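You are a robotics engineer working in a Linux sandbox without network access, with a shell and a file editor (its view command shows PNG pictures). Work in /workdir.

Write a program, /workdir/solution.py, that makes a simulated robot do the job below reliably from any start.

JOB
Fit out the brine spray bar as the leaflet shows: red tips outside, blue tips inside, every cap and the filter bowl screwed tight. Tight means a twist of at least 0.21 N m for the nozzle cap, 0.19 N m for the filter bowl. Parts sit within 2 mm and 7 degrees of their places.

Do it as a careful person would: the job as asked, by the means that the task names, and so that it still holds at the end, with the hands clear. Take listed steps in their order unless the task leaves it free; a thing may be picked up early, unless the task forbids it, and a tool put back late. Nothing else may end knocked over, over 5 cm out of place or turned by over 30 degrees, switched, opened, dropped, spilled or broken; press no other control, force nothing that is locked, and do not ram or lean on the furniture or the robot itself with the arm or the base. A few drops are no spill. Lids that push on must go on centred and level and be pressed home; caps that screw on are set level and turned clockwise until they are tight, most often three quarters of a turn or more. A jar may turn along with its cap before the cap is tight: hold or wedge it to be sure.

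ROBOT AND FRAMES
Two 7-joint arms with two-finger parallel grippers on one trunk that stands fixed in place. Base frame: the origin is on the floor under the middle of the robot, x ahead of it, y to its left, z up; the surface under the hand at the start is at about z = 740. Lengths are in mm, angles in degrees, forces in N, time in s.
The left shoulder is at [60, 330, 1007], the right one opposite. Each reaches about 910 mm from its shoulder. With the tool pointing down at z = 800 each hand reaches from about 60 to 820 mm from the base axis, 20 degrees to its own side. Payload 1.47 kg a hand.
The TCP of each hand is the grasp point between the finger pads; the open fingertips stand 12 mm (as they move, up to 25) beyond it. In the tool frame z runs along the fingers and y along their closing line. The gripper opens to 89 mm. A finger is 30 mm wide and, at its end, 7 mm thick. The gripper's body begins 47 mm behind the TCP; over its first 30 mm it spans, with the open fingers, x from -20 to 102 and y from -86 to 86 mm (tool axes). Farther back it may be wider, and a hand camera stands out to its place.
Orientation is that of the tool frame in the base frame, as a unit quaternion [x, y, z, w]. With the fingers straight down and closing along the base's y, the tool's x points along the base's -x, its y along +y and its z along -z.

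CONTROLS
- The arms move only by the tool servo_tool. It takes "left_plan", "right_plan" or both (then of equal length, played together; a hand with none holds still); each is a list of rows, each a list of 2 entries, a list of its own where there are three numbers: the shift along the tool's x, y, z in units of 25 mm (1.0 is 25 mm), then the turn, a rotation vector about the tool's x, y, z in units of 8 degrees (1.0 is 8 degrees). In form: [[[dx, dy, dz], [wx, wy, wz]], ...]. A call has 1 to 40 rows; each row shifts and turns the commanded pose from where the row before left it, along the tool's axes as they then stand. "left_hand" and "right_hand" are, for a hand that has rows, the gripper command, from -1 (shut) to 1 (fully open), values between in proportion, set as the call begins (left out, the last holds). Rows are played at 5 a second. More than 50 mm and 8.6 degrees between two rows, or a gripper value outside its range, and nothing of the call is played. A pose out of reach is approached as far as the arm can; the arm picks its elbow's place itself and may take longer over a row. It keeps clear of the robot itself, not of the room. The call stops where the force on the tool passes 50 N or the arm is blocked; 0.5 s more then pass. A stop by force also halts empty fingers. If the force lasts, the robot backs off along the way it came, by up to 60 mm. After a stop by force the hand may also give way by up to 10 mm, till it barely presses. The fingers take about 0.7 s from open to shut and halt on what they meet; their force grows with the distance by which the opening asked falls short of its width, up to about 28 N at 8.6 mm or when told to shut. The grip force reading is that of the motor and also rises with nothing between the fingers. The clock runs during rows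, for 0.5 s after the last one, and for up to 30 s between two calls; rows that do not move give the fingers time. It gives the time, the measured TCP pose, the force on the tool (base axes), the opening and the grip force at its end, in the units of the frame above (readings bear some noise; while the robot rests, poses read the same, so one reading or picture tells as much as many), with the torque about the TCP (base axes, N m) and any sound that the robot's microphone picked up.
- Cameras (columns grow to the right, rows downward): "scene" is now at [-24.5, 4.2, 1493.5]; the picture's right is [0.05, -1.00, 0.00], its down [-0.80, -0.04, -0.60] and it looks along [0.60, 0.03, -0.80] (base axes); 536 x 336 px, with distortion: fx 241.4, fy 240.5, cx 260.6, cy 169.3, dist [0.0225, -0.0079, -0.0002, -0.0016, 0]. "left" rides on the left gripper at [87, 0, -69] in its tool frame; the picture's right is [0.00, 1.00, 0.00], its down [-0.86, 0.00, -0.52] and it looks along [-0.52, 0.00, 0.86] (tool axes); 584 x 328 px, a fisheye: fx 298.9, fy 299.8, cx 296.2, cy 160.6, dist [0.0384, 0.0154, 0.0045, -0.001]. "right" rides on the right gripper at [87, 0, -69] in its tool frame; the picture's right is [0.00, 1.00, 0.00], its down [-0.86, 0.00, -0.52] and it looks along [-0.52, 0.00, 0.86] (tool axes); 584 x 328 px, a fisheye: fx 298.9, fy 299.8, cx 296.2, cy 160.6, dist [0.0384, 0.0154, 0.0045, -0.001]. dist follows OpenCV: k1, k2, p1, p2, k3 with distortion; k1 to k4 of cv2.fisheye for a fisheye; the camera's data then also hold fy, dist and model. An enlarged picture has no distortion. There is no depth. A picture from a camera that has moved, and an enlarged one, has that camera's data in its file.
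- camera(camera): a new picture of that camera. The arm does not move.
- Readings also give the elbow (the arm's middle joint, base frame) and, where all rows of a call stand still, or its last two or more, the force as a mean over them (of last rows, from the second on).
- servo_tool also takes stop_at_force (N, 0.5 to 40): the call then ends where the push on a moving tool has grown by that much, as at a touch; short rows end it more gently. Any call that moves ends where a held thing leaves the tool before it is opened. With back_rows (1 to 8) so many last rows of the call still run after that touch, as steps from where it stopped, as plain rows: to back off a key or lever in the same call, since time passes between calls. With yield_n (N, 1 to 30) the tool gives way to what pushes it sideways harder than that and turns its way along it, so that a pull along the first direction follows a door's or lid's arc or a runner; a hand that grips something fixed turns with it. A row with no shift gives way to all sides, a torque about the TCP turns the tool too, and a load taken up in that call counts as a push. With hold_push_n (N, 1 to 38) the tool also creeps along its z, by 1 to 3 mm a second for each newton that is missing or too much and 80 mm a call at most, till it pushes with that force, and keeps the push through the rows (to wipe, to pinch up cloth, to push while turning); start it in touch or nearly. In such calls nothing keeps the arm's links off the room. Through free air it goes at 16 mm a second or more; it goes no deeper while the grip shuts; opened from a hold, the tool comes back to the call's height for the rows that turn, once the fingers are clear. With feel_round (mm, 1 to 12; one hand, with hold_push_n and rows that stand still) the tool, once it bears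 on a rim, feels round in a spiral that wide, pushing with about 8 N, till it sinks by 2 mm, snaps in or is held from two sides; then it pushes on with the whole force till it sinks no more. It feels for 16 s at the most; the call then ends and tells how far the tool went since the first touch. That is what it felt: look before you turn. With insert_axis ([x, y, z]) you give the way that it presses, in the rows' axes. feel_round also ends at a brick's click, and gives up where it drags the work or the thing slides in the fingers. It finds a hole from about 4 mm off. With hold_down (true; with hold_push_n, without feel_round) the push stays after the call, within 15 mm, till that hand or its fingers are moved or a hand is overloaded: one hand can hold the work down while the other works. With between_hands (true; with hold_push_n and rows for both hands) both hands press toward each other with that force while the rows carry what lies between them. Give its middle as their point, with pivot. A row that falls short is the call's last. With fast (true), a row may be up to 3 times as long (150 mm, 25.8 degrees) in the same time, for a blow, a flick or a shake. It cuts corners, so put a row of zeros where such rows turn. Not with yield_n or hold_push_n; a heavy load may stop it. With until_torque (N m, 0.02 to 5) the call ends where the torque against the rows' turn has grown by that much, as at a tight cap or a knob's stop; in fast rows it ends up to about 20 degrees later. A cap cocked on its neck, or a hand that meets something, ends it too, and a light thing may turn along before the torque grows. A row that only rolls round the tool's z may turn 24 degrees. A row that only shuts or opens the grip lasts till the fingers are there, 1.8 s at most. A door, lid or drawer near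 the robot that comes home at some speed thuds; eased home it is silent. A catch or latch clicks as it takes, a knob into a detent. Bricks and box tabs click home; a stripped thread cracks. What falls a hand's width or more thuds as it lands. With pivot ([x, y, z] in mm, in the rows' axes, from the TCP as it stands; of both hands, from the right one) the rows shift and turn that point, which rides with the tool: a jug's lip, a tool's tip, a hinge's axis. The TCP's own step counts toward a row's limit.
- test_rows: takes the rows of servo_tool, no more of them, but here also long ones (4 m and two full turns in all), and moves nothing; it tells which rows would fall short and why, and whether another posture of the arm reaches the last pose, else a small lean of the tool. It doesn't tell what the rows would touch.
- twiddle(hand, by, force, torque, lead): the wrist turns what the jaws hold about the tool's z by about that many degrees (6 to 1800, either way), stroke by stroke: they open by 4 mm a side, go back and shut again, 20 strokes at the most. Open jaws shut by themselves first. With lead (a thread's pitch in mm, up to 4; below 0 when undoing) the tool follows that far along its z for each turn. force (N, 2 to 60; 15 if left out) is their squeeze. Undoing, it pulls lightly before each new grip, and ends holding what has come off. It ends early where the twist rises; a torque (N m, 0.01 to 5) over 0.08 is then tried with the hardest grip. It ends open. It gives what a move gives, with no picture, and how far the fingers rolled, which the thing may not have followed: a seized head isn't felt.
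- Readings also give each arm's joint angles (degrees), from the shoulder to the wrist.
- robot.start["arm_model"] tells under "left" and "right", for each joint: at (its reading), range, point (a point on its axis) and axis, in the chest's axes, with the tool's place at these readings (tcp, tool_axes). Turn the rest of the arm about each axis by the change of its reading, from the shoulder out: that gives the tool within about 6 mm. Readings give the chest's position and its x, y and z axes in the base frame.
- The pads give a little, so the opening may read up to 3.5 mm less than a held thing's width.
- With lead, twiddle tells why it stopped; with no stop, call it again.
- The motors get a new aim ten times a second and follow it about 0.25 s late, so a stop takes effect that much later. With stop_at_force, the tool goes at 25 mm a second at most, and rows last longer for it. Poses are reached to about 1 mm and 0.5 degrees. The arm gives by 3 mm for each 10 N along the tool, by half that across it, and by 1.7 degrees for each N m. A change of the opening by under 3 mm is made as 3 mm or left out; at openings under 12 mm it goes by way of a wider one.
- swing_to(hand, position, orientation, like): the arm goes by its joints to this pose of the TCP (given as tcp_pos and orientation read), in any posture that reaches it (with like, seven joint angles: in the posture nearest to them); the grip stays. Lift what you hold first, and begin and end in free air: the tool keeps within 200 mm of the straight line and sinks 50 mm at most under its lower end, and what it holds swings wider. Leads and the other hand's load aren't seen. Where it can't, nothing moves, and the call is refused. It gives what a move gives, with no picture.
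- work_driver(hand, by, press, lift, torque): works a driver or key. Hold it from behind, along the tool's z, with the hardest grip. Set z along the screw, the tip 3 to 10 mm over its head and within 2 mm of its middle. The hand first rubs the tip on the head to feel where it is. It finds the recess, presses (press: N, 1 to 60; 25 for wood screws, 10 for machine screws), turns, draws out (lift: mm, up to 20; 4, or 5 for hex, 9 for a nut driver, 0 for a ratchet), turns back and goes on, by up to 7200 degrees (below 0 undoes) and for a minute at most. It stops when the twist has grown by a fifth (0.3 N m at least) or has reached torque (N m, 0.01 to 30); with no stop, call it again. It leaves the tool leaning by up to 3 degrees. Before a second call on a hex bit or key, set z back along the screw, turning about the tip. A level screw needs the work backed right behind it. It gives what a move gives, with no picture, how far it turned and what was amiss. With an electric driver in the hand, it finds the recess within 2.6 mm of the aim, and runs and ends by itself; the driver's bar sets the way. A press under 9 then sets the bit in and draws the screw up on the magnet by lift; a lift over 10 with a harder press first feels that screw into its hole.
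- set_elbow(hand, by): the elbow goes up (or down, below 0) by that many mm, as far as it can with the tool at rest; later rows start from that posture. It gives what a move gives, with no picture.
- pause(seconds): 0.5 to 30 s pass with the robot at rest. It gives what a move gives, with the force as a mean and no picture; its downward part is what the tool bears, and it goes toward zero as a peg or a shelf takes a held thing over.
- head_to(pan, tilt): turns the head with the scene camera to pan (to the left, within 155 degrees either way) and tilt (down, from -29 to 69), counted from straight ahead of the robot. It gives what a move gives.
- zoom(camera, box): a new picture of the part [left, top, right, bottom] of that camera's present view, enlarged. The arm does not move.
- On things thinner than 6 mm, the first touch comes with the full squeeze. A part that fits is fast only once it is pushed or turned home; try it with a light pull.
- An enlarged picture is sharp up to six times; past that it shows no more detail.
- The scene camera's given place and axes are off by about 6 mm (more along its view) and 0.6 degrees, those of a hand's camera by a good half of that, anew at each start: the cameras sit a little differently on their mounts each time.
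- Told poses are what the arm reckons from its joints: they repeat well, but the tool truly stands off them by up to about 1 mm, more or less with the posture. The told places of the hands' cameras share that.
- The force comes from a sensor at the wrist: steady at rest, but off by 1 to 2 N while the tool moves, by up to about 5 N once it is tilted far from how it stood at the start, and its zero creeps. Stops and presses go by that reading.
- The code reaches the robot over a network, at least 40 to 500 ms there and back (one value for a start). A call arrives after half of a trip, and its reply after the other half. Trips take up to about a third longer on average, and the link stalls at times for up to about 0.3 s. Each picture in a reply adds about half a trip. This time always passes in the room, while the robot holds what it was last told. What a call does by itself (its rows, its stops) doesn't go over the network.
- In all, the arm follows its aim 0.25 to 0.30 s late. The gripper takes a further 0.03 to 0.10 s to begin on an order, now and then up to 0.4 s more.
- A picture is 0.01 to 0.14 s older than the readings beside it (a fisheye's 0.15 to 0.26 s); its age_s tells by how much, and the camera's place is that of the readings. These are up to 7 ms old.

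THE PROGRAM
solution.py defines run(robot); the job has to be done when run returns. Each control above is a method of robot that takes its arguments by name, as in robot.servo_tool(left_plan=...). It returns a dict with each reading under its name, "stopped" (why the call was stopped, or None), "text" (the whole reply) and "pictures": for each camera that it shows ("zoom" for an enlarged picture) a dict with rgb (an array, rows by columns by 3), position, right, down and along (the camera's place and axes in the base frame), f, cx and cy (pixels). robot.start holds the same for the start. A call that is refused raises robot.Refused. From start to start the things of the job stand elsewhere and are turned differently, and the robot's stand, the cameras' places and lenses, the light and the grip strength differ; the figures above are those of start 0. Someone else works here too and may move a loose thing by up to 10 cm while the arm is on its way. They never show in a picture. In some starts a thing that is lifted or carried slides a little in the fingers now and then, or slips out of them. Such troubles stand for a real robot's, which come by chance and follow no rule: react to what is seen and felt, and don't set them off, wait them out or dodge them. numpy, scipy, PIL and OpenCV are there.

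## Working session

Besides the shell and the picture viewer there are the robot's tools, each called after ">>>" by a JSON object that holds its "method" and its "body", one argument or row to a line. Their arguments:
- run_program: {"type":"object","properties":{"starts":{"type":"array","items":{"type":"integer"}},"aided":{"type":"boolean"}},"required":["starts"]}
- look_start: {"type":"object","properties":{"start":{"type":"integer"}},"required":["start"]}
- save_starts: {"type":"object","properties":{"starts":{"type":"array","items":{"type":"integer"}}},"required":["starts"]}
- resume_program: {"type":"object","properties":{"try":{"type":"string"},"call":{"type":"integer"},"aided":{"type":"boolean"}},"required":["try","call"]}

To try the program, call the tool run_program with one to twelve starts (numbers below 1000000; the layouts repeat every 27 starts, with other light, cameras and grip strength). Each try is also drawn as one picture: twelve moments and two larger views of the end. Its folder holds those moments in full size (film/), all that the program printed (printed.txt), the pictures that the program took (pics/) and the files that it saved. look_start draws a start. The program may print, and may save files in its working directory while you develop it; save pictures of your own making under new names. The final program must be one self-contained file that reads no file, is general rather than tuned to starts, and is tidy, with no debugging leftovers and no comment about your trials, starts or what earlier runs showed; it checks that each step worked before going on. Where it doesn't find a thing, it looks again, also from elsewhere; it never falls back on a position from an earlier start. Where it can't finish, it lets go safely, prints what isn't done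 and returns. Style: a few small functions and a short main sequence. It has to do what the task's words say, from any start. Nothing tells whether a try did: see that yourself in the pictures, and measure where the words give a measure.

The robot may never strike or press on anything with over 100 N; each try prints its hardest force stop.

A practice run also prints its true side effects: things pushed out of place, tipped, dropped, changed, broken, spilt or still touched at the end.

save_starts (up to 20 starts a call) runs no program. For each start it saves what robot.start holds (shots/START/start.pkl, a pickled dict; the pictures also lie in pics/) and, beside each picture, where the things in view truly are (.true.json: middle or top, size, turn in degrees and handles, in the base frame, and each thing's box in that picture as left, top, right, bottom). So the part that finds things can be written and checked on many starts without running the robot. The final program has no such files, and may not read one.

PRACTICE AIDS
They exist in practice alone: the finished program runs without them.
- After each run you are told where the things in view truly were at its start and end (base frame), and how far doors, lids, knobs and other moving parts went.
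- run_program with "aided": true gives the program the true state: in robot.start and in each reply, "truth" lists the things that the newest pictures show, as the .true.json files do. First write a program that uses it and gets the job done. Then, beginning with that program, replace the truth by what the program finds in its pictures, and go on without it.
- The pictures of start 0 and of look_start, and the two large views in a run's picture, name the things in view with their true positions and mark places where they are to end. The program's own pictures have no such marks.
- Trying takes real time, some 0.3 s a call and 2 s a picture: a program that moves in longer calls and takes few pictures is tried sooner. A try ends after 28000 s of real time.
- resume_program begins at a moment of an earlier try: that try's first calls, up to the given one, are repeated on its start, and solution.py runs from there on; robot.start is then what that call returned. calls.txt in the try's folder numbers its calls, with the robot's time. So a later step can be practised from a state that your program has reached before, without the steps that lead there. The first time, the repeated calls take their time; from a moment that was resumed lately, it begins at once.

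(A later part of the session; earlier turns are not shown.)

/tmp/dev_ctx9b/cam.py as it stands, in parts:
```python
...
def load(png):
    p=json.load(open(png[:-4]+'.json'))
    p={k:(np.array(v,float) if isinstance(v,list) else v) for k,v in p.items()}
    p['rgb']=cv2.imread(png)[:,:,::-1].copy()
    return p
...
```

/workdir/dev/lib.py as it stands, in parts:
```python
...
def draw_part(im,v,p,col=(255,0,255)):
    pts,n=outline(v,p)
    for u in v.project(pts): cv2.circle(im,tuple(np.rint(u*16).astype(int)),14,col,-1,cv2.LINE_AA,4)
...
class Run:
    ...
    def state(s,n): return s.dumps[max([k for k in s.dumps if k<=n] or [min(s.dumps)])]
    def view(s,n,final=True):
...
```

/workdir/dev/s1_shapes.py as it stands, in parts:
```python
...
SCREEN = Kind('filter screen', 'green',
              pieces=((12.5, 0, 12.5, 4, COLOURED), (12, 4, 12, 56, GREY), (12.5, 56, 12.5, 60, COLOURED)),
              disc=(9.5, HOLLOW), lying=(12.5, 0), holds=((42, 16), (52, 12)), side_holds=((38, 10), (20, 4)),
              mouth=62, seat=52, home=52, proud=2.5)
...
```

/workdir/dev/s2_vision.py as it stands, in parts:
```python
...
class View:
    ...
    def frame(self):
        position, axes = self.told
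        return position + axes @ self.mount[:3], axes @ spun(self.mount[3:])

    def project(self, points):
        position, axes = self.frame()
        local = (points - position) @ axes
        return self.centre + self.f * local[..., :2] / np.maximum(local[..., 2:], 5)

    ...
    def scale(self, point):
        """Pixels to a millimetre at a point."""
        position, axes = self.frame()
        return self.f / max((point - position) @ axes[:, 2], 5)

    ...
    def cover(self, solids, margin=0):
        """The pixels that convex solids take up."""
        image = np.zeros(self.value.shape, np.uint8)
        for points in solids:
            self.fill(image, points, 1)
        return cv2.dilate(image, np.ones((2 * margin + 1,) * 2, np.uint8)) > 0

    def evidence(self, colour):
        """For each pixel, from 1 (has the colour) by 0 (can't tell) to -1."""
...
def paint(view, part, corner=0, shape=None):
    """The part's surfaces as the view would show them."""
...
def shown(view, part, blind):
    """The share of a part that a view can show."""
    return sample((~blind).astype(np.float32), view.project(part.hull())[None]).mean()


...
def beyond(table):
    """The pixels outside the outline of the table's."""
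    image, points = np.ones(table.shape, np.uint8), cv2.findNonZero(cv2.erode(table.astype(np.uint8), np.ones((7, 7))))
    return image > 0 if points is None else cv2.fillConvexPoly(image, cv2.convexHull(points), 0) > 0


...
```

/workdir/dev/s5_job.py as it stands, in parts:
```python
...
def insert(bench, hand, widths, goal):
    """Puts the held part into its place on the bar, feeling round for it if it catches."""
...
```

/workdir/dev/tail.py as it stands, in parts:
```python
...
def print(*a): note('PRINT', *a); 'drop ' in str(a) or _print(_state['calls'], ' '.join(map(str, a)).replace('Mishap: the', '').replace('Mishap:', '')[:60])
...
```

View /workdir/runs/046_start95/film.png

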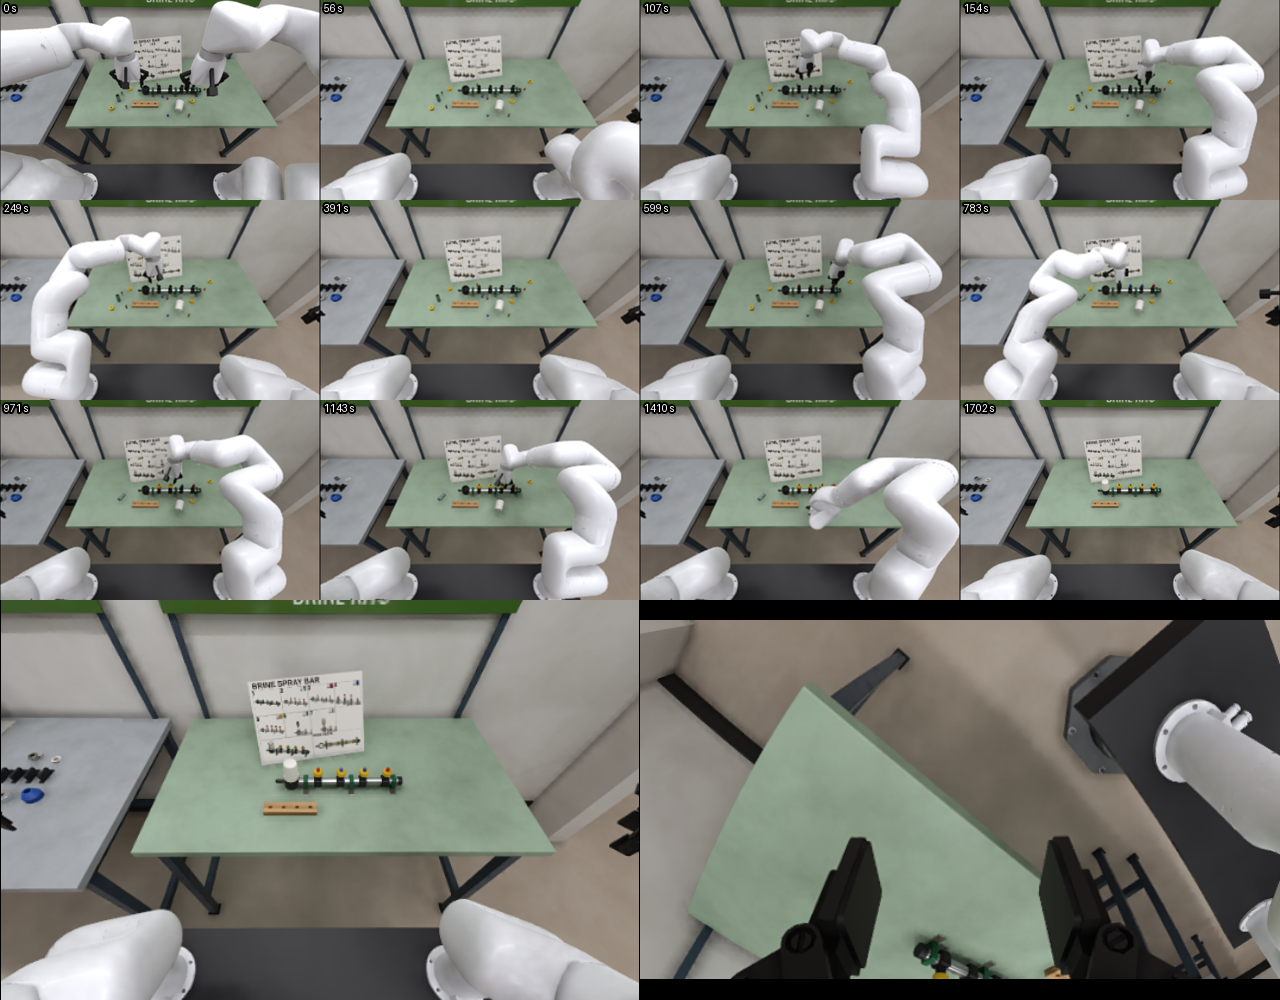

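```bash
cd /workdir && grep -n "screen" runs/046_start96/log.txt | awk '$2<745 || $2 ~ /</' | sed -E 's/<(cap|strainer|red tip|blue tip|filter bowl)[^>]*>,? ?//g' | cut -c1-170 | head -20; echo; grep -n "screen" runs/046_start95/log.txt | sed -E 's/<(cap|strainer|red tip|blue tip|filter bowl)[^>]*>,? ?//g' | cut -c1-190 | head -40
```

```text
12:  34     79     detect V23 -> (<filter screen [376.55, 307.0, 770.0] t0.0 b22 s0.74>, )  
18:      <filter screen [376.55, 307.0, 770.0] t0.0 b22 s0.74>
65: 116    242     detect V23 -> (<filter screen [376.83, 308.39, 770.0] t0.0 b11 s0.74>, )  
71:      <filter screen [376.83, 308.39, 770.0] t0.0 b11 s0.74>
476: 742   1476 > work  (fit, filter screen, 0)

12:  35     87     detect V24 -> (<filter screen [578.51, 253.99, 770.0] t0.0 b78 s0.72>)  
20:      <filter screen [578.51, 253.99, 770.0] t0.0 b78 s0.72>
61: 108    242     detect V24 -> (<filter screen [578.35, 254.87, 770.0] t0.0 b75 s0.70>)  
69:      <filter screen [578.35, 254.87, 770.0] t0.0 b75 s0.70>
83: 112    254     detect V112 -> (<filter screen [577.19, 255.36, 770.0] t0.0 b17 s0.49>)  
102: 144    314     detect V144 -> (<filter screen [577.31, 255.56, 769.99] t0.2 b-107 s0.92>)  
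272: 433    892     detect V433 -> (<filter screen [601.54, 238.48, 752.5] t90.1 b148 s0.91>)  
400: 652   1446 > work  (fit, filter screen, 0)
402: 655   1454   choose_grasp <filter screen [601.54, 238.48, 752.5] t90.1 b148 s0.91> 0 -> (G[left [586.6 247.8 767.2 148.1   0.   64. ] rel157 (37, 24) held[-5.5  0.  22.2] c4], Goal[[650
403: 656   1456   > look_at  left [586.6 247.8 767.2 148.1   0.   64. ] <filter screen [601.54, 238.48, 752.5] t90.1 b148 s0.91>
404: 658   1461     detect V658 -> (<filter screen [602.67, 238.89, 752.49] t90.0 b148 s0.94>)  
405: 658   1461   <look_at -> <filter screen [602.67, 238.89, 752.49] t90.0 b148 s0.94>  
406: 659   1461   choose_grasp <filter screen [602.67, 238.89, 752.49] t90.0 b148 s0.94> 0 -> (G[left [587.8 248.2 767.2 147.8   0.   64. ] rel157 (37, 24) held[-5.5  0.  22.2] c3], Goal[[65
409: 666   1477     refine V666 <filter screen [602.67, 238.89, 752.49] t90.0 b148 s0.94> -> <filter screen [603.35, 238.78, 752.49] t90.0 b147 s0.51>  
411: 666   1477     refine V666 <filter screen [603.35, 238.78, 752.49] t90.0 b147 s0.51> -> <filter screen [603.34, 238.79, 752.65] t90.0 b147 s0.49>  
415: 676   1496     refine V676 <filter screen [649.86, 69.84, 884.85] t0.3 b132 s0.51> -> <filter screen [650.66, 71.34, 885.68] t0.3 b128 s0.64>  
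416: 676   1496     examine_load  -> None <filter screen [-6.84, 0.01, 21.36] t154.1 b-180 s0.66>[-0.437, -0.001, -0.9] 
420: 686   1513   refine V686 <filter screen [650.25, 69.99, 822.0] t0.0 b0 s0.00> -> <filter screen [650.25, 69.95, 821.91] t2.8 b-121 s0.84>  
421: 686   1513   inspect left filter screen 0 -> True  
```

```bash
cd /workdir && cat dev/s2_vision.py
```

```text
# ---------------------------------------------------------------- seeing

# Each colour is a set of bounds (p, q, least, softness) on p * log(R/G) + q * log(B/G), with the table at zero,
# and a mix of R, G and B that rises toward it.
COLOURS = {
    'red': ([(1, 0, 0.5, 0.2), (0, 1, -0.27, 0.08)], (1, -1.3, 0)),
    'blue': ([(-1, 1, 0.6, 0.2), (0, 1, 0.2, 0.1)], (-1.3, 0, 1)),
    'green': ([(-1, 0, 0.25, 0.12), (0, -1, -0.1, 0.08)], (-1, 1, 0)),
    'yellow': ([(-1, -1, 0.18, 0.1), (1, 0, 0.03, 0.06)], (0.5, 0.5, -1)),
    'wood': ([(1, 0, 0.16, 0.04), (0, -1, 0.05, 0.04), (1, 1, -0.2, 0.06)], None),
    'grey': ([(1, 1, 0.1, 0.05), (1, -1, -0.16, 0.05), (-1, 1, -0.2, 0.05)], (1.2, -1.9, 1.2)),
    'table': ([(1, 1, -0.16, 0.05), (-1, -1, -0.1, 0.05), (1, -1, -0.12, 0.05), (-1, 1, -0.13, 0.05)], None),
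}
TABLE_TONES = (-0.11, -0.14, 5.0)   # in a camera without a colour cast


def tones(rgb):
    """For each pixel: log(R/G), log(B/G) and the log of its brightness."""
    red, green, blue = np.log(cv2.GaussianBlur(rgb.astype(np.float32), (0, 0), 0.8) + 6).transpose(2, 0, 1)
    return np.array([red - green, blue - green, np.max([red, green, blue], 0)])


def table_tones(image, earlier):
    """The table's tones in a picture. A camera keeps its colour cast, so its earlier pictures tell what to expect."""
    a, b, value = image
    greenish = (a + b < -0.1) & (a + b > -0.5) & (abs(a - b) < 0.4) & (value > 4.1)
    if greenish.mean() > 0.2:
        earlier.append(np.median(image[:, greenish], 1))
    usual = np.median(earlier, 0)
    table = (np.hypot(a - usual[0], b - usual[1]) < 0.07) & (value > 4.1)
    return np.float32(np.median(image[:, table], 1) if table.mean() > 0.05 else usual)


class View:
    """An enlarged picture. The mount holds the camera's shift and turn from its told place, in its own axes."""

    def __init__(self, picture, mount, tints, hidden):
        self.f, self.centre = picture['f'], np.array([picture['cx'], picture['cy']])
        self.told = np.array(picture['position']), np.array([picture[k] for k in ('right', 'down', 'along')]).T
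        self.mount, self.hidden = mount, hidden
        image = tones(picture['rgb'])
        tint = table_tones(image, tints)
        self.a, self.b, self.value = image - tint[:, None, None]
        self.blind = self.cover(hidden, 3).astype(np.float32)
        self.balanced = picture['rgb'] * np.exp(-np.float32([tint[0], 0, tint[1]]) - tint[2])

    def frame(self):
        position, axes = self.told
        return position + axes @ self.mount[:3], axes @ spun(self.mount[3:])

    def project(self, points):
        position, axes = self.frame()
        local = (points - position) @ axes
        return self.centre + self.f * local[..., :2] / np.maximum(local[..., 2:], 5)

    def ground(self, pixel, z):
        position, axes = self.frame()
        ray = axes @ np.append((pixel - self.centre) / self.f, 1)
        return position + ray * (z - position[2]) / ray[2]

    def scale(self, point):
        """Pixels to a millimetre at a point."""
        position, axes = self.frame()
        return self.f / max((point - position) @ axes[:, 2], 5)

    def fill(self, image, points, value, corner=0):
        pixels = np.clip(self.project(points) - corner, -6e4, 6e4)
        pixels += 0.5 * unit(pixels.mean(0) - pixels + 1e-9)
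        cv2.fillConvexPoly(image, cv2.convexHull((pixels * 16).astype(np.int32)), value, shift=4)

    def cover(self, solids, margin=0):
        """The pixels that convex solids take up."""
        image = np.zeros(self.value.shape, np.uint8)
        for points in solids:
            self.fill(image, points, 1)
        return cv2.dilate(image, np.ones((2 * margin + 1,) * 2, np.uint8)) > 0

    def evidence(self, colour):
        """For each pixel, from 1 (has the colour) by 0 (can't tell) to -1."""
        lit = np.clip((self.value + 1.0) / 0.3, 0, 1)
        if colour == 'shade':
            image = np.minimum(self.value, -0.7)
        elif colour == 'dim':
            image = np.clip((-0.35 - self.value) / 0.15, -1, 1)
        elif colour == 'black':
            image = np.clip(np.minimum(-0.5 - self.value, 2 * (self.a + self.b + 0.05)) / 0.15, -1, 1)
        else:
            bounds = [(p * self.a + q * self.b - least) / soft for p, q, least, soft in COLOURS[colour][0]]
            image = np.clip(np.min(bounds, 0), -1, 1)
            image = image * np.where((image > 0) & (colour not in ('grey', 'table')), self.value > -2, lit)
        return np.where(self.cover(self.hidden), 0, image).astype(np.float32)

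    def strength(self, colour):
        """A picture whose steepest rise lies on the edge of things of that colour."""
        return -self.value if colour == 'shade' else self.balanced @ np.array(COLOURS[colour][1], np.float32)


def sample(image, pixels):
    pixels = pixels.astype(np.float32)
    return cv2.remap(image, pixels[..., 0], pixels[..., 1], cv2.INTER_LINEAR) if pixels.size else pixels[..., 0]


def locate(views, marks, middle, span, step, yaws):
    """Finds where marks (x, y, z over the table, colour, weight) suit the pictures best: origin, yaw, score."""
    extent = max(np.hypot(mark[0], mark[1]) for mark in marks)
    inner, outer = int(span / step), int((span + extent) / step) + 2
    steps = np.arange(-outer, outer + 1) * step
    grid = np.stack(np.meshgrid(steps, steps, [0.0], indexing='ij'), -1)[:, :, 0] + raised(middle, TABLE)
    maps = {}
    for z, colour in {mark[2:4] for mark in marks}:
        layers = np.array([sample(view.evidence(colour), view.project(grid + UP * z)) for view in views])
        maps[z, colour] = cv2.blur(layers.sum(0) / np.maximum((layers != 0).sum(0), 1).astype(np.float32), (3, 3))
    best, size = (None, 0, -np.inf), 2 * inner + 1
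    for yaw in yaws:
        offsets = np.rint(np.array([mark[:2] for mark in marks]) @ spun(yaw * UP)[:2, :2].T / step).astype(int)
        total = np.zeros((size, size), np.float32)
        for (i, j), mark in zip(offsets + outer - inner, marks):
            total += mark[4] * maps[mark[2:4]][i:i + size, j:j + size]
        i, j = np.unravel_index(total.argmax(), total.shape)
        if total[i, j] > best[2]:
            best = grid[i + outer - inner, j + outer - inner], yaw, total[i, j]
    return best[0], best[1], best[2] / sum(abs(mark[4]) for mark in marks)


BAR_MARKS = ([(x, y, 60, 'black', 1) for x, y in ((0, 0), (14, 0), (-14, 0), (0, 14), (0, -14))]
             + [(x, y, z, 'black', 1) for x in NOZZLES for y, z in ((0, 76), (-9, 48), (9, 48))]
             + [(x, y, 48, 'green', 1) for x in CLAMPS for y in (-10, 0, 10)]
             + [(x, 0, 44, 'green', -1) for x in (135, 295)] + [(x, 0, 44, 'table', -1) for x in (135, 295)]
             + [(x, y, 0, 'table', 0.5) for x in (0, 135, 295, 400) for y in (-75, 95)])
BLOCK_MARKS = [(x * (90 + d * end), y * (22 + d * (not end)), 18, 'wood', -np.sign(d))
               for d in (-12, -3, 3, 12) for side in (-1, 1)
               for x, y, end in [(x, side, False) for x in (-0.95, -0.5, 0, 0.5, 0.95)]
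               + [(side, y, True) for y in (-0.6, 0, 0.6)]]
LEAFLET_MARKS = ([(x, y, 0, 'table', w) for x in range(-200, 201, 50) for y, w in ((-20, 1), (-5, 1))]
                 + [(x, z / 2, z, 'grey', 1) for x in range(-200, 201, 50) for z in (6, 20)]
                 + [(side * x, z / 2, z, 'grey', w) for side in (-1, 1) for z in (10, 30, 50)
                    for x, w in ((190, 1), (204, 1), (216, -1), (230, -1))])


def place_fixture(views, boxes, marks, middle, span, yaws):
    """A coarse search, then a fine one; None if the thing isn't there."""
    origin, yaw, _ = locate(views, marks, middle, span, 5, yaws)
    origin, yaw, score = locate(views, marks, origin, 20, 1.5, yaw + np.arange(-3, 3.1, 0.5))
    return Fixture(boxes, origin, yaw) if score > 0.55 else None


def paint(view, part, corner=0, shape=None):
    """The part's surfaces as the view would show them."""
    image = np.zeros(shape or view.value.shape, np.uint8)
    sight = view.frame()[0] - part.at(0)
    eye, kind = sight @ part.axis, part.kind
    for r0, h0, r1, h1, surface in sorted(kind.pieces, key=lambda p: -abs(eye - (p[1] + p[3]) / 2)):
        view.fill(image, np.vstack([part.ring(r0, h0), part.ring(r1, h1)]), surface, corner)
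    if eye > kind.length or (kind is CAP and unit(sight) @ part.axis < -0.75):
        view.fill(image, part.ring(kind.disc[0], kind.length), kind.disc[1], corner)
    elif eye < 0 and kind is SCREEN:
        view.fill(image, part.ring(kind.disc[0], 0), kind.disc[1], corner)
    return image


def window(image, corner, shape):
    """A part of a picture, with zeros beyond its edge."""
    return cv2.warpAffine(image, np.float32([[1, 0, -corner[0]], [0, 1, -corner[1]]]), shape[::-1],
                          flags=cv2.INTER_NEAREST)


def slide(view, part, colour, grey, span):
    """Shifts a part on its level to where it explains the evidence best; its score is the area explained."""
    pixels = view.project(part.hull())
    corner = np.floor(pixels.min(0)).astype(int)
    shape = tuple(np.ceil(pixels.max(0) - corner + 1).astype(int)[::-1])
    pad, surfaces = int(span * view.scale(part.middle)), paint(view, part, corner, shape)
    around = (shape[0] + 2 * pad, shape[1] + 2 * pad)
    total = sum(cv2.matchTemplate(window(image, corner - pad, around), weights.astype(np.float32), cv2.TM_CCORR)
                for image, weights in ((colour, (surfaces == COLOURED) - 0.5 * (surfaces > COLOURED)),
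                                       (grey, 0.5 * (surfaces == GREY))))
    _, score, _, place = cv2.minMaxLoc(total)
    middle = view.ground(view.project(part.middle) + place - pad, part.middle[2])
    return replace(part, middle=middle, score=score)


def outline(view, part):
    """Points on the edge of a part's coloured surfaces, with their outward normals in the picture."""
    kind, sight = part.kind, view.frame()[0] - part.middle
    rings = {p[i:i + 2] for p in kind.pieces for i in (0, 2)} | {(kind.disc[0], kind.length)}
    points = [part.ring(r, h) for r, h in rings]
    tangents = [np.cross(part.axis, ring - part.middle) for ring in points]
    toward = sight - part.axis * (sight @ part.axis)
    distance = np.linalg.norm(toward) + 1e-6
    for r0, h0, r1, h1, _ in kind.pieces:
        cosine = (r0 + (r1 - r0) / (h1 - h0) * (sight @ part.axis + kind.length / 2 - h0)) / distance
        for side in (-1, 1) if abs(cosine) < 1 else ():
            spoke = (cosine * toward + side * np.sqrt(1 - cosine ** 2) * np.cross(part.axis, toward)) / distance
            ends = part.at(h0) + r0 * spoke, part.at(h1) + r1 * spoke
            points.append(np.linspace(*ends, int((h1 - h0) / kind.radius * 6) + 3)[1:-1])
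            tangents.append(np.tile(ends[1] - ends[0], (len(points[-1]), 1)))
    points = np.vstack(points)
    pixels = view.project(points)
    normals = unit(view.project(points + 0.1 * unit(np.vstack(tangents))) - pixels + 1e-9) @ [[0, 1], [-1, 0]]
    surfaces = paint(view, part)
    sides = [np.clip(np.rint(pixels + side * 2 * normals).astype(int), 0, np.array(surfaces.shape[::-1]) - 1)
             for side in (-1, 1)]
    back, front = [surfaces[p[:, 1], p[:, 0]] for p in sides]
    keep = ((back == COLOURED) != (front == COLOURED)) & (back != HOLLOW) & (front != HOLLOW)
    return points[keep], (normals * np.where(back == COLOURED, 1, -1)[:, None])[keep]


def find_edges(view, colour, points, normals, span):
    """Looks along the normals for where the colour falls off: points, normals and pixels of the edges found."""
    if len(points) == 0:
        return points, normals, normals
    pixels, reach = view.project(points), max(span * view.scale(points[0]), 3.5)
    steps = np.arange(-reach - 3, reach + 3, 0.25)
    lines = pixels[:, None] + steps[:, None] * normals[:, None]
    sideways = (normals @ [[0, 1], [-1, 0]])[:, None]

    def falling(image):
        profile = np.mean([sample(image, lines + k * sideways) for k in (-2, -1, 0, 1, 2)], 0)
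        return -4 * gaussian_filter1d(profile, 4, axis=1, order=1, mode='nearest')

    fall = falling(view.strength(colour))
    if colour == 'grey':
        fall = (fall + abs(falling(view.value))) * (sample(view.blind, lines) == 0)
    index = (fall * np.exp(-0.5 * (steps / reach) ** 2)).argmax(1)
    found = pixels + steps[index, None] * normals
    inside = ((lines[:, [0, -1]] > 2) & (lines[:, [0, -1]] < np.array(view.blind.shape[::-1]) - 3)).all((1, 2))
    good = inside & (abs(steps[index]) < reach) & (fall[np.arange(len(fall)), index] > 0.012)
    return points[good], normals[good], found[good]


def refine(view, part, give, sway, axes=np.eye(3), spans=(3, 1.5, 0.8, 0.5), lowest=0):
    """Fits a part's outline to the picture. Along the axes it may move by about give and turn by about sway.

    What lies below lowest to begin with is hidden. The score is the share of the outline that lies on an edge.
    """
    state, fitted, share = np.zeros(6), part, 0.0
    prior = np.diag(1 / np.array([*give, *sway], float) ** 2)
    for span in spans:
        wanted, normals = outline(view, fitted)
        visible = wanted[:, 2] - fitted.middle[2] > lowest - part.middle[2]
        visible &= sample(view.blind, view.project(wanted)[None])[0] == 0
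        points, normals, pixels = find_edges(view, part.kind.colour, wanted[visible], normals[visible], span)
        if len(points) < 8:
            return replace(fitted, score=0.0)
        scale, now = view.scale(fitted.middle), view.project(points)
        errors = ((pixels - now) * normals).sum(1) / scale
        by_shift = np.stack([((view.project(points + 0.1 * a) - now) * normals).sum(1) for a in axes.T], 1) * 10 / scale
        slopes = np.hstack([by_shift, np.radians(np.cross((points - fitted.middle) @ axes, by_shift))])
        noise, change = max(0.15, 0.7 / scale, part.kind.radius / 90), np.zeros(6)
        for tolerance in np.geomspace(max(span, noise), max(span / 5, noise), 6):
            weights = 0.2 / noise ** 2 / (1 + ((errors - slopes @ change) / tolerance) ** 2) ** 2
            change = np.linalg.solve(slopes.T * weights @ slopes + prior, slopes.T @ (weights * errors) - prior @ state)
        state += change
        share = (abs(errors - slopes @ change) < 2.5 * noise).sum() / visible.sum()
        fitted = replace(part, middle=part.middle + axes @ state[:3], axis=spun(axes @ state[3:]) @ part.axis)
    return replace(fitted, score=share)


def shown(view, part, blind):
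    """The share of a part that a view can show."""
    return sample((~blind).astype(np.float32), view.project(part.hull())[None]).mean()


def surroundings(view, part):
    """Masks of a part's coloured surfaces and of a band round the part."""
    surfaces, scale = paint(view, part), view.scale(part.middle)
    distance = cv2.distanceTransform((surfaces == 0).astype(np.uint8), cv2.DIST_L2, 3) - 1 - scale
    return surfaces == COLOURED, (distance > 0) & (distance < (3 + part.kind.radius / 3) * scale)


def likeness(view, part, colour):
    """Up to 1: how well a part's surfaces have its colour, and their surroundings don't."""
    inside, band = surroundings(view, part)
    return (colour[inside] > 0).sum() / (inside.sum() + 1) - (colour[band] > 0).sum() / (band.sum() + 1)


def recognise(view, kinds, pixel, colour, grey):
    """The part, at rest on the table, that explains a patch of colour best. In doubt it stands upright."""
    guesses = []
    for kind in kinds:
        poses = rest_poses(kind, view.ground(pixel, TABLE + kind.length / 2))
        first = [slide(view, part, colour, grey, kind.length * 0.6) for part in poses]
        best = first[:2] + sorted(first[2:], key=lambda part: -part.score)[:4]
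        guesses += [slide(view, part, colour, grey, 4) for part in best]
    if BOWL in kinds:
        fits = [refine(view, part, (6, 6, 0.1), (0.2, 0.2, 15), spans=(8, 4, 2, 1)) for part in guesses]
        return max(fits, key=lambda part: part.score)
    doubt = 0.02 + 0.3 / view.scale(guesses[0].middle) ** 2
    best = max(guesses, key=lambda part: part.score + abs(part.score) * doubt * (part.tilt < 1))
    twins = [replace(best, axis=best.axis * [-1, -1, 1])] if best.kind.rights and 30 < best.tilt < 150 else []
    return max((refine(view, part, (3, 3, 0.1), (0.2, 0.2, 10)) for part in [best] + twins), key=lambda fit: fit.score)


def find_askew(views, part):
    """A part in any pose near where it should stand, by the crossing of its lines of sight in two views."""
    evidence = [(view.evidence(part.kind.colour), view.evidence('grey')) for view in views]
    eyes, guesses = np.array([view.frame()[0] for view in views]), []
    for tilt, direction in [(0, 0), *product((25, 50, 75), range(0, 360, 30))]:
        guess = replace(part, axis=spun(tilt * heading(direction)) @ UP)
        fits = [slide(view, guess, *images, 25) for view, images in zip(views, evidence)]
        across = [np.eye(3) - np.outer(ray, ray) for ray in unit([fit.middle for fit in fits] - eyes)]
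        middle = np.linalg.solve(sum(across) + 1e-3 * np.eye(3), sum(map(np.dot, across, eyes - part.middle)))
        guesses.append(replace(guess, middle=part.middle + middle, score=sum(fit.score for fit in fits)))
    fits = sorted(guesses, key=lambda guess: -guess.score)[:5]
    for view in 2 * views:
        fits = [refine(view, fit, (0.8, 0.8, 0.8), (8, 8, 8)) for fit in fits]
    return max(fits, key=lambda fit: fit.score)


def beyond(table):
    """The pixels outside the outline of the table's."""
    image, points = np.ones(table.shape, np.uint8), cv2.findNonZero(cv2.erode(table.astype(np.uint8), np.ones((7, 7))))
    return image > 0 if points is None else cv2.fillConvexPoly(image, cv2.convexHull(points), 0) > 0


def detect(view, solids):
    """The parts that lie on the table in a view. Solids are known things that may hide them or mimic them."""
    covered, table, parts = view.cover([*solids, *view.hidden], 1), view.evidence('table') > 0, []
    known = covered | beyond(table)
    grey = np.maximum(view.evidence('grey'), view.evidence('dim').clip(-1, 0.3)) * ~known
    for name in dict.fromkeys(kind.colour for kind in KINDS):
        colour, strength = view.evidence(name) * (covered | ~known | (name != 'grey')), view.strength(name)
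        fresh = (colour > 0.3) & ~known
        for _ in range(25):
            _, labels, stats, middles = cv2.connectedComponentsWithStats(fresh.astype(np.uint8))
            if len(stats) < 2:
                break
            index = stats[1:, cv2.CC_STAT_AREA].argmax() + 1
            patch, scale = labels == index, view.scale(view.ground(middles[index], TABLE))
            border = (cv2.dilate(patch.astype(np.uint8), np.ones((15, 15))) > 0) & ~patch & ~known
            fits = (600 if name == 'grey' else 25) < patch.sum() / scale ** 2 < 9000
            if fits and 0.4 < scale < 9 and table[border].sum() > 0.25 * border.sum():
                level = 5 * strength / np.percentile(strength[patch], 90) - 1.8
                keen = colour if name == 'grey' else np.clip(np.minimum(colour, level), -1, 1).astype(np.float32)
                keen = np.where(known, np.maximum(keen * (name not in ('green', 'grey')), -0.05), keen)
                part = recognise(view, [kind for kind in KINDS if kind.colour == name], middles[index], keen, grey)
                band, spot = surroundings(view, part)[1] & ~known, view.cover([part.hull()], int(scale + 1))
                edges, part.score = part.score * shown(view, part, covered), likeness(view, part, colour)
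                sure = edges > 0.6 and part.score > 0.25 if part.kind is BOWL else part.score > 0.4
                if sure and table[band].sum() > 0.45 * band.sum() and (spot & patch).any():
                    parts.append(part)
                    colour[spot], patch = 0, spot
            fresh &= ~patch
    return parts


def slide_landmark(view, mark):
    """Shifts a nozzle's bore or a standing part by up to 15 mm, to where it suits a view best."""
    if mark.kind is not BORE:
        return slide(view, mark, view.evidence(mark.kind.colour), view.evidence('grey'), 15)
    steps = np.arange(-135, 136) * 0.2
    grid = np.stack(np.meshgrid(steps, steps, [0.0]), -1)[:, :, 0]
    outside = np.linalg.norm(grid[75:-75, 75:-75], axis=2)[..., None] - [BORE.radius, RIM_RADIUS]
    rings = outside * np.exp(-0.5 * (outside / 0.3) ** 2) @ [1, 0.7]
    rings -= abs(rings) * rings.sum() / abs(rings).sum()
    image = sample(view.evidence('shade'), view.project(mark.middle + grid))
    _, score, _, (column, row) = cv2.minMaxLoc(cv2.matchTemplate(image, rings.astype(np.float32), cv2.TM_CCORR))
    return replace(mark, middle=mark.middle + grid[row + 60, column + 60], score=score)


def adjust(mount, sightings):
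    """Sets a camera's mount so that its sightings (view, number, landmark) agree. Gives each number's place.

    The shift along the view is found first, from how large the landmarks look.
    """
    def suits(shift):
        mount[2] = shift
        return sum(slide_landmark(view, mark).score for view, _, mark in sightings)

    mount[2] = max(range(-28, 29, 2), key=suits)
    edges, starts = [], {}
    for view, number, mark in sightings:
        found = refine(view, slide_landmark(view, mark), (2, 2, 1), (0.1, 0.1, 0.1), spans=(0.8, 0.6, 0.5))
        if found.score > 0.6:
            points, normals, pixels = find_edges(view, mark.kind.colour, *outline(view, found), 0.5)
            points = points - found.middle + UP * mark.middle[2]
            edges.append((view, number, points, normals / view.scale(found.middle), pixels))
            starts[number] = found.middle[:2]
    if len(edges) < 4:
        raise Trouble('a hand camera saw too few landmarks')

    def places(values):
        return dict(zip(starts, values[6:].reshape(-1, 2)))

    def misfit(values):
        mount[:] = values[:6]
        errors = [((view.project(points + raised(places(values)[number], 0)) - pixels) * normals).sum(1)
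                  for view, number, points, normals, pixels in edges]
        return np.append(0.2 * np.arcsinh(np.concatenate(errors) / 0.2), mount / [3, 3, 7, 0.25, 0.25, 0.25])

    best = least_squares(misfit, np.append(mount, list(starts.values()))).x
    if np.median(abs(misfit(best))) > 0.3:
        raise Trouble('the views of a hand camera do not agree')
    return places(best)
```

```bash
cd /workdir && export OMP_NUM_THREADS=1 && cat dev/lib.py | head -40; cat > /tmp/w.py <<'E'
import sys; sys.path.insert(0,'dev')
from lib import *
for name in sys.argv[2:]:
    r=Run(name); d,_=pickle.load(open(r.dir+'/state.pkl','rb')); last=None
    for k in sorted(d):
        now=[(p[2].round().tolist(),round(p[3][2],1)) for p in d[k]['loose'] if p[1]==sys.argv[1]]
        if now!=last: print(name,prev if last is not None else None,k,now)
        last,prev=now,k
E
python3 /tmp/w.py 'filter screen' 046_start96 046_start95; W=210 dev/lg 046_start95 108 435 | grep -E "> take |> set_down|PRINT|stopped.*force" | cut -c1-150
```

```text
import sys,pickle,glob,json,time
sys.path.insert(0,'/workdir'); sys.path.insert(0,'/workdir/dev')
from montage import montage
for _f in sorted(glob.glob('/workdir/dev/s[0-9]_*.py')): exec(compile(open(_f).read(),_f,'exec'))
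np.set_printoptions(suppress=True,linewidth=200,precision=2)
def bgr(v,g=.7): return (255*(v.rgb[:,:,::-1]/255)**g).astype(np.uint8).copy()
def draw_part(im,v,p,col=(255,0,255)):
    pts,n=outline(v,p)
    for u in v.project(pts): cv2.circle(im,tuple(np.rint(u*16).astype(int)),14,col,-1,cv2.LINE_AA,4)
def draw_fix(im,v,f,col=(0,0,255)):
    for c in f.world(corners(f.boxes)):
        u=(np.clip(v.project(c),-3000,3000)*16).astype(np.int32); cv2.polylines(im,[cv2.convexHull(u)],True,col,1,cv2.LINE_AA,4)
def load_pic(png):
    p=json.load(open(png[:-4]+'.json')); p['rgb']=cv2.imread(png)[:,:,::-1].copy(); return p
def zooms(run):
    log=pickle.load(open(run+'/log.pkl','rb'))
    return [dict(r['pictures']['zoom'],tag=r.get('tag'),rd=r.get('readings'),truth=r.get('truth')) for n,k,r in log if n=='zoom']
_x3=np.load('/workdir/dev/x3.npy')[6:].reshape(8,6)
_g=[(2.92,-.04,-.65),(4.07,.2,-1.63),(1.47,-.24,-.27),(1.49,-.05,-.79),(1.46,.35,-.97),(2.11,.91,-.74),(3.77,.1,-1.5),(2.88,.17,-.67)]
MOUNT={}
for _i,_k in enumerate([(s,h) for s in(0,7,11,5) for h in('left','right')]):
    MOUNT[_k]=_x3[_i].copy(); MOUNT[_k][:3]+=np.array(_g[_i])@np.array([[0,-.856,-.517],[1,0,0],[0,-.517,.856]])
NAMES={'tip strainer':STRAINER,'red spray tip':RED_TIP,'blue spray tip':BLUE_TIP,'nozzle cap':CAP,'filter screen':SCREEN,'filter bowl':BOWL}
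KN={k.name:k for k in KINDS}
def unplain(x):
    if isinstance(x,tuple) and x and isinstance(x[0],str) and x[0]=='Part': return Part(KN[x[1]],x[2],x[3])
    if isinstance(x,tuple) and x and isinstance(x[0],str) and x[0]=='Fixture': return Fixture(BAR if len(x[1])>15 else BLOCK if len(x[1])==1 else LEAFLET,*x[2:])
    if isinstance(x,list): return [unplain(y) for y in x]
    if isinstance(x,dict): return {k:unplain(v) for k,v in x.items()}
    return x
class Run:
    def __init__(s,name):
        s.dir=sorted(glob.glob(f'/workdir/runs/{name}'))[-1]; s.start=int(s.dir.split('start')[1]); d,s.vs=pickle.load(open(s.dir+'/state.pkl','rb')); s.dumps={k:unplain(v) for k,v in d.items()}; s.last=s.dumps[max(s.dumps)]
    def state(s,n): return s.dumps[max([k for k in s.dumps if k<=n] or [min(s.dumps)])]
    def view(s,n,final=True):
        F=sorted(glob.glob(f"{s.dir}/pics/*_zoom.png"),key=lambda f:int(f.split("/")[-1].split("_")[0])); p=load_pic(F[sorted(s.vs).index(n)+max(len(F)-len(s.vs),0)]); m,hid,*pos=s.vs[n]
        if pos: p['position']=pos[0]
        if final and not m.any():
            calls=open(s.dir+'/log.txt').read(); side=0 if np.linalg.norm(np.array(p['position'][:2])-[60,330])<np.linalg.norm(np.array(p['position'][:2])-[60,-330]) else 1
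            m=s.last['hands'][side]['mount']
046_start96 None 116 [([377.0, 308.0, 770.0], np.float64(1.0))]
046_start96 252 296 []
046_start95 None 108 [([578.0, 255.0, 770.0], np.float64(1.0))]
046_start95 109 113 [([577.0, 255.0, 770.0], np.float64(1.0))]
046_start95 140 145 [([577.0, 256.0, 770.0], np.float64(1.0))]
046_start95 368 372 []
046_start95 429 434 [([602.0, 238.0, 752.0], np.float64(-0.0))]
046_start95 655 659 [([603.0, 239.0, 752.0], np.float64(0.0))]
046_start95 659 686 []
 113 254 > take G[left [635.1 241.4 785.1 120. 0. 0. ] rel129 (27, 15) held[-0. -0. 31.1] c4]
 145 314 > take G[left [510.7 203.4 783.4 110. 0. 12. ] rel126 (27, 15) held[3.3 0. 30.8] c6]
 179 391 > take G[right [713.3 -17.6 783.4 200. 0. 12. ] rel174 (27, 15) held[3.3 -0. 30.8] c8]
 211 449 > take G[right [445.3 -211. 785.1 140. 0. 0. ] rel123 (27, 15) held[-0. -0. 31.1] c2]
 243 504 > take G[right [682.9 -367.1 772. 150. 0. 0. ] rel153 (27, 12) held[-0. -0. 23.] c2]
 275 561 > take G[right [593.3 -84. 772. 190. 0. 0. ] rel165 (27, 12) held[-0. 0. 23.] c2]
 307 621 > take G[right [606.7 -48.9 772. 360. 0. 0. ] rel333 (27, 12) held[-6. -0. 23.] c3]
 339 674 > take G[right [452.4 -79.4 772. 320. 0. 0. ] rel287 (27, 12) held[-0. -0. 23.] c2]
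 372 736 > take G[left [509. 293. 767.7 280. 0. 0. ] rel285 (43, 31) held[-0. -0. 19.7] c3]
 434 892 > take G[left [689.7 192.5 768.6 150. 0. 12. ] rel162 (43, 31) held[-6.4 -0. 19.7] c4]
```

```bash
cd /workdir && export OMP_NUM_THREADS=1 && cat > /tmp/track.py <<'E'
# track.py RUN x y first last : crops of every picture that shows a spot
import sys; sys.path.insert(0,'dev')
from lib import *
r=Run(sys.argv[1]); P=np.array([float(sys.argv[2]),float(sys.argv[3]),760]); a,b=int(sys.argv[4]),int(sys.argv[5]); tiles=[]
for n in sorted(r.vs):
    if not a<=n<=b: continue
    v=r.view(n); u=v.project(P); H,W=v.value.shape; pos,ax=v.frame()
    if (P-pos)@ax[:,2]<20 or not(0<u[0]<W and 0<u[1]<H): continue
    h=max(60*v.scale(P),20); im=cv2.warpAffine(np.clip(v.balanced*150,0,255).astype(np.uint8)[:,:,::-1].copy(),np.float32([[100/h,0,100-u[0]*100/h],[0,100/h,100-u[1]*100/h]]),(200,200))
    cv2.putText(im,str(n),(3,15),0,.5,(0,0,255),1); tiles.append(im)
tiles=tiles[:24]; tiles+= [np.zeros((200,200,3),np.uint8)]*(-len(tiles)%8)
cv2.imwrite('v/a.png',np.vstack([np.hstack(tiles[i:i+8]) for i in range(0,len(tiles),8)]))
E
rm -f v/a.png; python3 /tmp/track.py 046_start96 380 310 0 790;  W=210 dev/lg 046_start96 108 300 | grep -E "> take |> set_down|> insert|PRINT|park" | cut -c1-150
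```

```text
 122 255 > take G[left [572.6 310.1 785.1 50. 0. 0. ] rel52 (27, 15) held[0. -0. 31.1] c2]
 135 275 > insert left (27, 15) Goal[[600.3 25.6] 95 0.0]
 154 303 > take G[left [365.8 149.1 785.1 50. 0. 0. ] rel81 (27, 15) held[-0. 0. 31.1] c2]
 167 323 > insert left (27, 15) Goal[[600.4 -54.5] 175 0.0]
 182 355 park left -> None at [250.1 598. 1050.1 130.5 -0.2 -0.1] w26.5 F[0.0, 0.2, 0.6] Tz0.0 q[-49, -30, -4, 131, -2, 78, -102] e1287 
 187 362 > take G[right [644.6 -52.9 785.1 180. 0. 0. ] rel155 (27, 15) held[0. 0. 31.1] c2]
 200 383 > insert right (27, 15) Goal[[599.6 -135.1] 255 0.0]
 220 410 > take G[right [508.4 -126. 785.1 180. 0. 0. ] rel155 (27, 15) held[-0. 0. 31.1] c2]
 233 431 > insert right (27, 15) Goal[[599.5 -215. ] 335 0.0]
 252 456 > take G[right [490.2 -70.1 772. 150. 0. 0. ] rel119 (27, 12) held[-0. -0. 23.] c2]
 258 468 PRINT Mishap: the red tip is not between the fingers.
 260 475 park right -> None at [248.6 -602.3 1049. 63.8 -0.1 -0.1] w27.3 F[-0.3, -0.2, -0.2] Tz0.0 q[-48, -29, -6, 130, -3, 78, 64] e1288 
 269 499 park left -> None at [251. 599.5 1050.5 174.4 -0.2 0.1] w45.5 F[-0.3, -0.1, 0.5] Tz0.02 q[-41, -30, -11, 130, -5, 79, -55] e1287 
 282 532 park right -> None at [248.4 -601.1 1047.8 64.8 0.1 0.1] w45.2 F[-0.9, -0.2, -0.2] Tz0.0 q[-24, -33, -24, 130, -13, 80, 73] e1280 
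 290 549 park left -> None at [251.3 599.2 1050.1 234.5 -0.1 0.1] w0.0 F[0.0, -0.2, 1.0] Tz0.0 q[-45, -30, -8, 130, -4, 79, 4] e1288 
```

View /workdir/v/a.png

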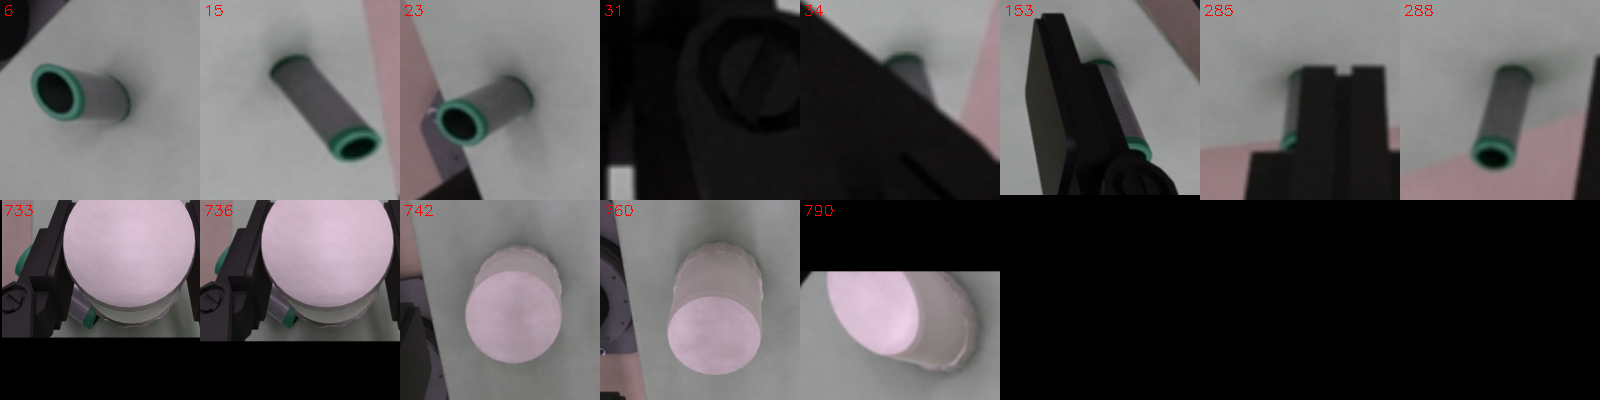

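```bash
cd /workdir && export OMP_NUM_THREADS=1 && cat > /tmp/q.py <<'E'
import sys; sys.path.insert(0,'dev')
from lib import *
r=Run('046_start96'); s=r.state(252); part=[p for p in s['loose'] if p.kind is SCREEN][0]; tiles=[]
for n in (285,288):
    v=r.view(n); blind=v.cover(v.hidden); t=v.evidence('table'); m=(paint(v,part)>0)&~blind
    print(n,shown(v,part,blind),t[m].mean(),(t[m]>0).mean(),v.scale(part.middle),np.median(v.a[m]),np.median(v.b[m]),np.median(v.value[m]))
    u=v.project(part.middle); h=60*v.scale(part.middle); M=np.float32([[150/h,0,150-u[0]*150/h],[0,150/h,150-u[1]*150/h]])
    im=np.clip(v.balanced*150,0,255).astype(np.uint8)[:,:,::-1].copy(); draw_part(im,v,part)
    if n==288:
        for x in (im,*[np.repeat((127+127*e)[...,None],3,2).astype(np.uint8) for e in (t,v.evidence('green'),v.evidence('grey'),beyond(t>0)*1.)]): tiles.append(cv2.warpAffine(x,M,(300,300)))
cv2.imwrite('/tmp/b.png',np.hstack(tiles))
E
python3 /tmp/q.py; rm -f v/a.png; python3 /tmp/track.py 046_start95 585 250 100 440; python3 -c "
import cv2,numpy as np
a=cv2.imread('v/a.png'); b=cv2.imread('/tmp/b.png'); b=np.pad(b,((0,0),(0,a.shape[1]-b.shape[1]),(0,0))); cv2.imwrite('v/a.png',np.vstack([b,a]))"; W=210 dev/lg 046_start95 108 190 | grep -vE "refine|detect" | cut -c1-190
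```

```text
285 0.12207031 0.9583708 1.0 0.6853921508042603 -0.017960548 -0.010831833 -0.39215088
288 0.8333333 0.39261037 0.6891651865008881 0.6298782678894856 -0.022832394 -0.0123806 -0.6717267
 108 242 adjust -> {0: array([650.3, -25. ])} (1.1s)
 108 242 <calibrate -> None [0.17, -1.77, 1.57, -0.11, -0.17, 0.09] {95: array([650.3, -25. , 740. ])} 
 108 242 > take_stock 
 108 242 place_fixture -> F[[801.7 -12.9] -78.0] 
 108 242 place_fixture -> F[[541.7 68.6] 90.0] 
 108 242 <take_stock -> None 
 108 242 > work (fit, strainer, 95)
 109 242 choose_grasp <strainer [635.68, 240.63, 754.0] t0.0 b88 s0.83> 95 -> (G[left [635.7 240.6 785.1 120. 0. 0. ] rel129 (27, 15) held[0. 0. 31.1] c4], Goal[[650.3 -25. ] 95 0.0]) (1.3s)
 110 250 > look_at left [635.7 240.6 785.1 120. 0. 0. ] <strainer [635.68, 240.63, 754.0] t0.0 b88 s0.83>
 112 254 <look_at -> <strainer [635.12, 241.43, 754.0] t0.0 b-62 s0.95> 
 113 254 choose_grasp <strainer [635.12, 241.43, 754.0] t0.0 b-62 s0.95> 95 -> (G[left [635.1 241.4 785.1 120. 0. 0. ] rel129 (27, 15) held[-0. -0. 31.1] c4], Goal[[650.3 -25. ] 95 0.0]) (1.
 113 254 > take G[left [635.1 241.4 785.1 120. 0. 0. ] rel129 (27, 15) held[-0. -0. 31.1] c4]
 123 274 settle [635.1 241.9 785. 120. 0. 0. ] -> None at [635.5 241.6 784.7 120.1 0.1 0.1] w26.2 F[0.1, 0.4, 0.0] Tz-0.01 q[-5, 36, 15, 100, -12, 46, -43] e1216 
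 124 275 grip 0 -> None w14.7 gf20.7 
 126 279 > insert left (27, 15) Goal[[650.3 -25. ] 95 0.0]
 129 287 examine_load -> None <strainer [-0.39, 0.14, 30.84] t179.0 b-79 s0.94>[0.003, -0.018, -1.0] 
 131 292 feel [650. -25.4 867.8 110. -1. 0.2] -> False at [650.6 -25.7 867.7 110.4 -0.9 -0.1] w14.7 F[0.1, 0.0, 0.2] Tz0.0 q[22, 53, 18, 57, -16, 72, -32] e1145 
 135 297 settle [650. -25.4 863.8 110. -1. 0.2] -> None at [650. -25. 863.5 110.4 -0.9 -0.1] w14.7 F[0.3, 0.4, 0.3] Tz-0.01 q[22, 53, 18, 58, -16, 72, -32] e1145 
 136 301 feel [650. -25.4 844.8 110. -1. 0.2] -> False at [650. -25.1 843.8 109.8 -1.2 0.5] w14.7 F[0.2, 0.3, 0.3] Tz-0.01 q[21, 53, 18, 61, -16, 68, -32] e1145 
 139 304 inspect left strainer 95 -> True 
 139 304 > work (fit, strainer, 175)
 140 304 choose_grasp <strainer [513.43, 193.08, 754.0] t0.0 b138 s0.82> 175 -> (G[left [510.1 202.1 783.4 110. 0. 12. ] rel126 (27, 15) held[3.3 -0. 30.8] c6], Goal[[650.4 -105. ] 175 0.0])
 141 309 > look_at left [510.1 202.1 783.4 110. 0. 12. ] <strainer [513.43, 193.08, 754.0] t0.0 b138 s0.82>
 144 314 <look_at -> <strainer [513.95, 194.39, 754.0] t0.0 b100 s0.95> 
 145 314 choose_grasp <strainer [513.95, 194.39, 754.0] t0.0 b100 s0.95> 175 -> (G[left [510.7 203.4 783.4 110. 0. 12. ] rel126 (27, 15) held[3.3 0. 30.8] c6], Goal[[650.4 -105. ] 175 0.0]) 
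 145 314 > take G[left [510.7 203.4 783.4 110. 0. 12. ] rel126 (27, 15) held[3.3 0. 30.8] c6]
 155 334 settle [510.8 203.5 783.4 110. 0. 12. ] -> None at [510.9 203.5 783.3 109.9 -0.1 12. ] w26.2 F[0.2, 0.2, 0.5] Tz-0.02 q[-10, 16, 23, 135, 10, 24, -67] e1275 
 156 336 grip 0 -> None w14.7 gf21.1 
 158 340 > insert left (27, 15) Goal[[650.4 -105. ] 175 0.0]
 161 349 examine_load -> None <strainer [2.98, -0.13, 30.78] t168.1 b-1 s0.92>[0.207, -0.002, -0.978] 
 163 354 feel [643.1 -99.2 866.5 140. -0.1 11.9] -> False at [644.5 -99.2 866.7 139.9 -0.1 12.1] w14.7 F[0.3, -0.2, 0.0] Tz0.0 q[29, 49, 12, 65, -10, 54, 1] e1159 
 167 358 settle [643.1 -99.2 862.5 140. -0.1 11.9] -> None at [643.6 -99.3 862.8 139.9 -0.1 12.1] w14.7 F[0.5, -0.2, 0.2] Tz-0.01 q[29, 49, 12, 66, -10, 54, 1] e1159 
 168 362 feel [643.1 -99.2 843.5 140. -0.1 11.9] -> False at [643.1 -99.4 844.3 139.9 -0.1 11.7] w14.7 F[0.8, 0.1, 0.5] Tz-0.02 q[29, 51, 12, 66, -10, 52, 1] e1152 
 171 366 inspect left strainer 175 -> True 
 171 366 > work (fit, strainer, 255)
 172 366 choose_grasp <strainer [723.12, -14.66, 754.0] t180.0 b89 s0.47> 255 -> (G[left [713.8 -16.3 783.4 190. 0. 30. ] rel218 (27, 10) held[-6.5 -0. 30.2] c29], Goal[[450.1 9.9] None 90])
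 173 372 > look_at left [713.8 -16.3 783.4 190. 0. 30. ] <strainer [723.12, -14.66, 754.0] t180.0 b89 s0.47>
 176 377 <look_at -> <strainer [722.33, -14.25, 754.0] t0.0 b12 s0.93> 
 178 391 park left -> None at [247.4 601. 1051.7 273.2 -0.1 0.2] w46.4 F[0.6, 0.1, -0.1] Tz-0.01 q[-13, -36, -32, 130, -18, 82, 57] e1270 
 179 391 choose_grasp <strainer [722.33, -14.25, 754.0] t0.0 b12 s0.93> 255 -> (G[right [713.3 -17.6 783.4 200. 0. 12. ] rel174 (27, 15) held[3.3 -0. 30.8] c8], Goal[[650.4 -184.3] 255 0.0])
 179 391 > take G[right [713.3 -17.6 783.4 200. 0. 12. ] rel174 (27, 15) held[3.3 -0. 30.8] c8]
 188 411 settle [712.9 -17.2 783.4 200. 0. 12. ] -> None at [713. -16.9 783.3 199.9 0. 12. ] w26.2 F[-0.2, -0.4, 0.3] Tz0.01 q[27, 55, -2, 68, 0, 45, 6] e1133 
 189 413 grip 0 -> None w14.7 gf21.2 
```

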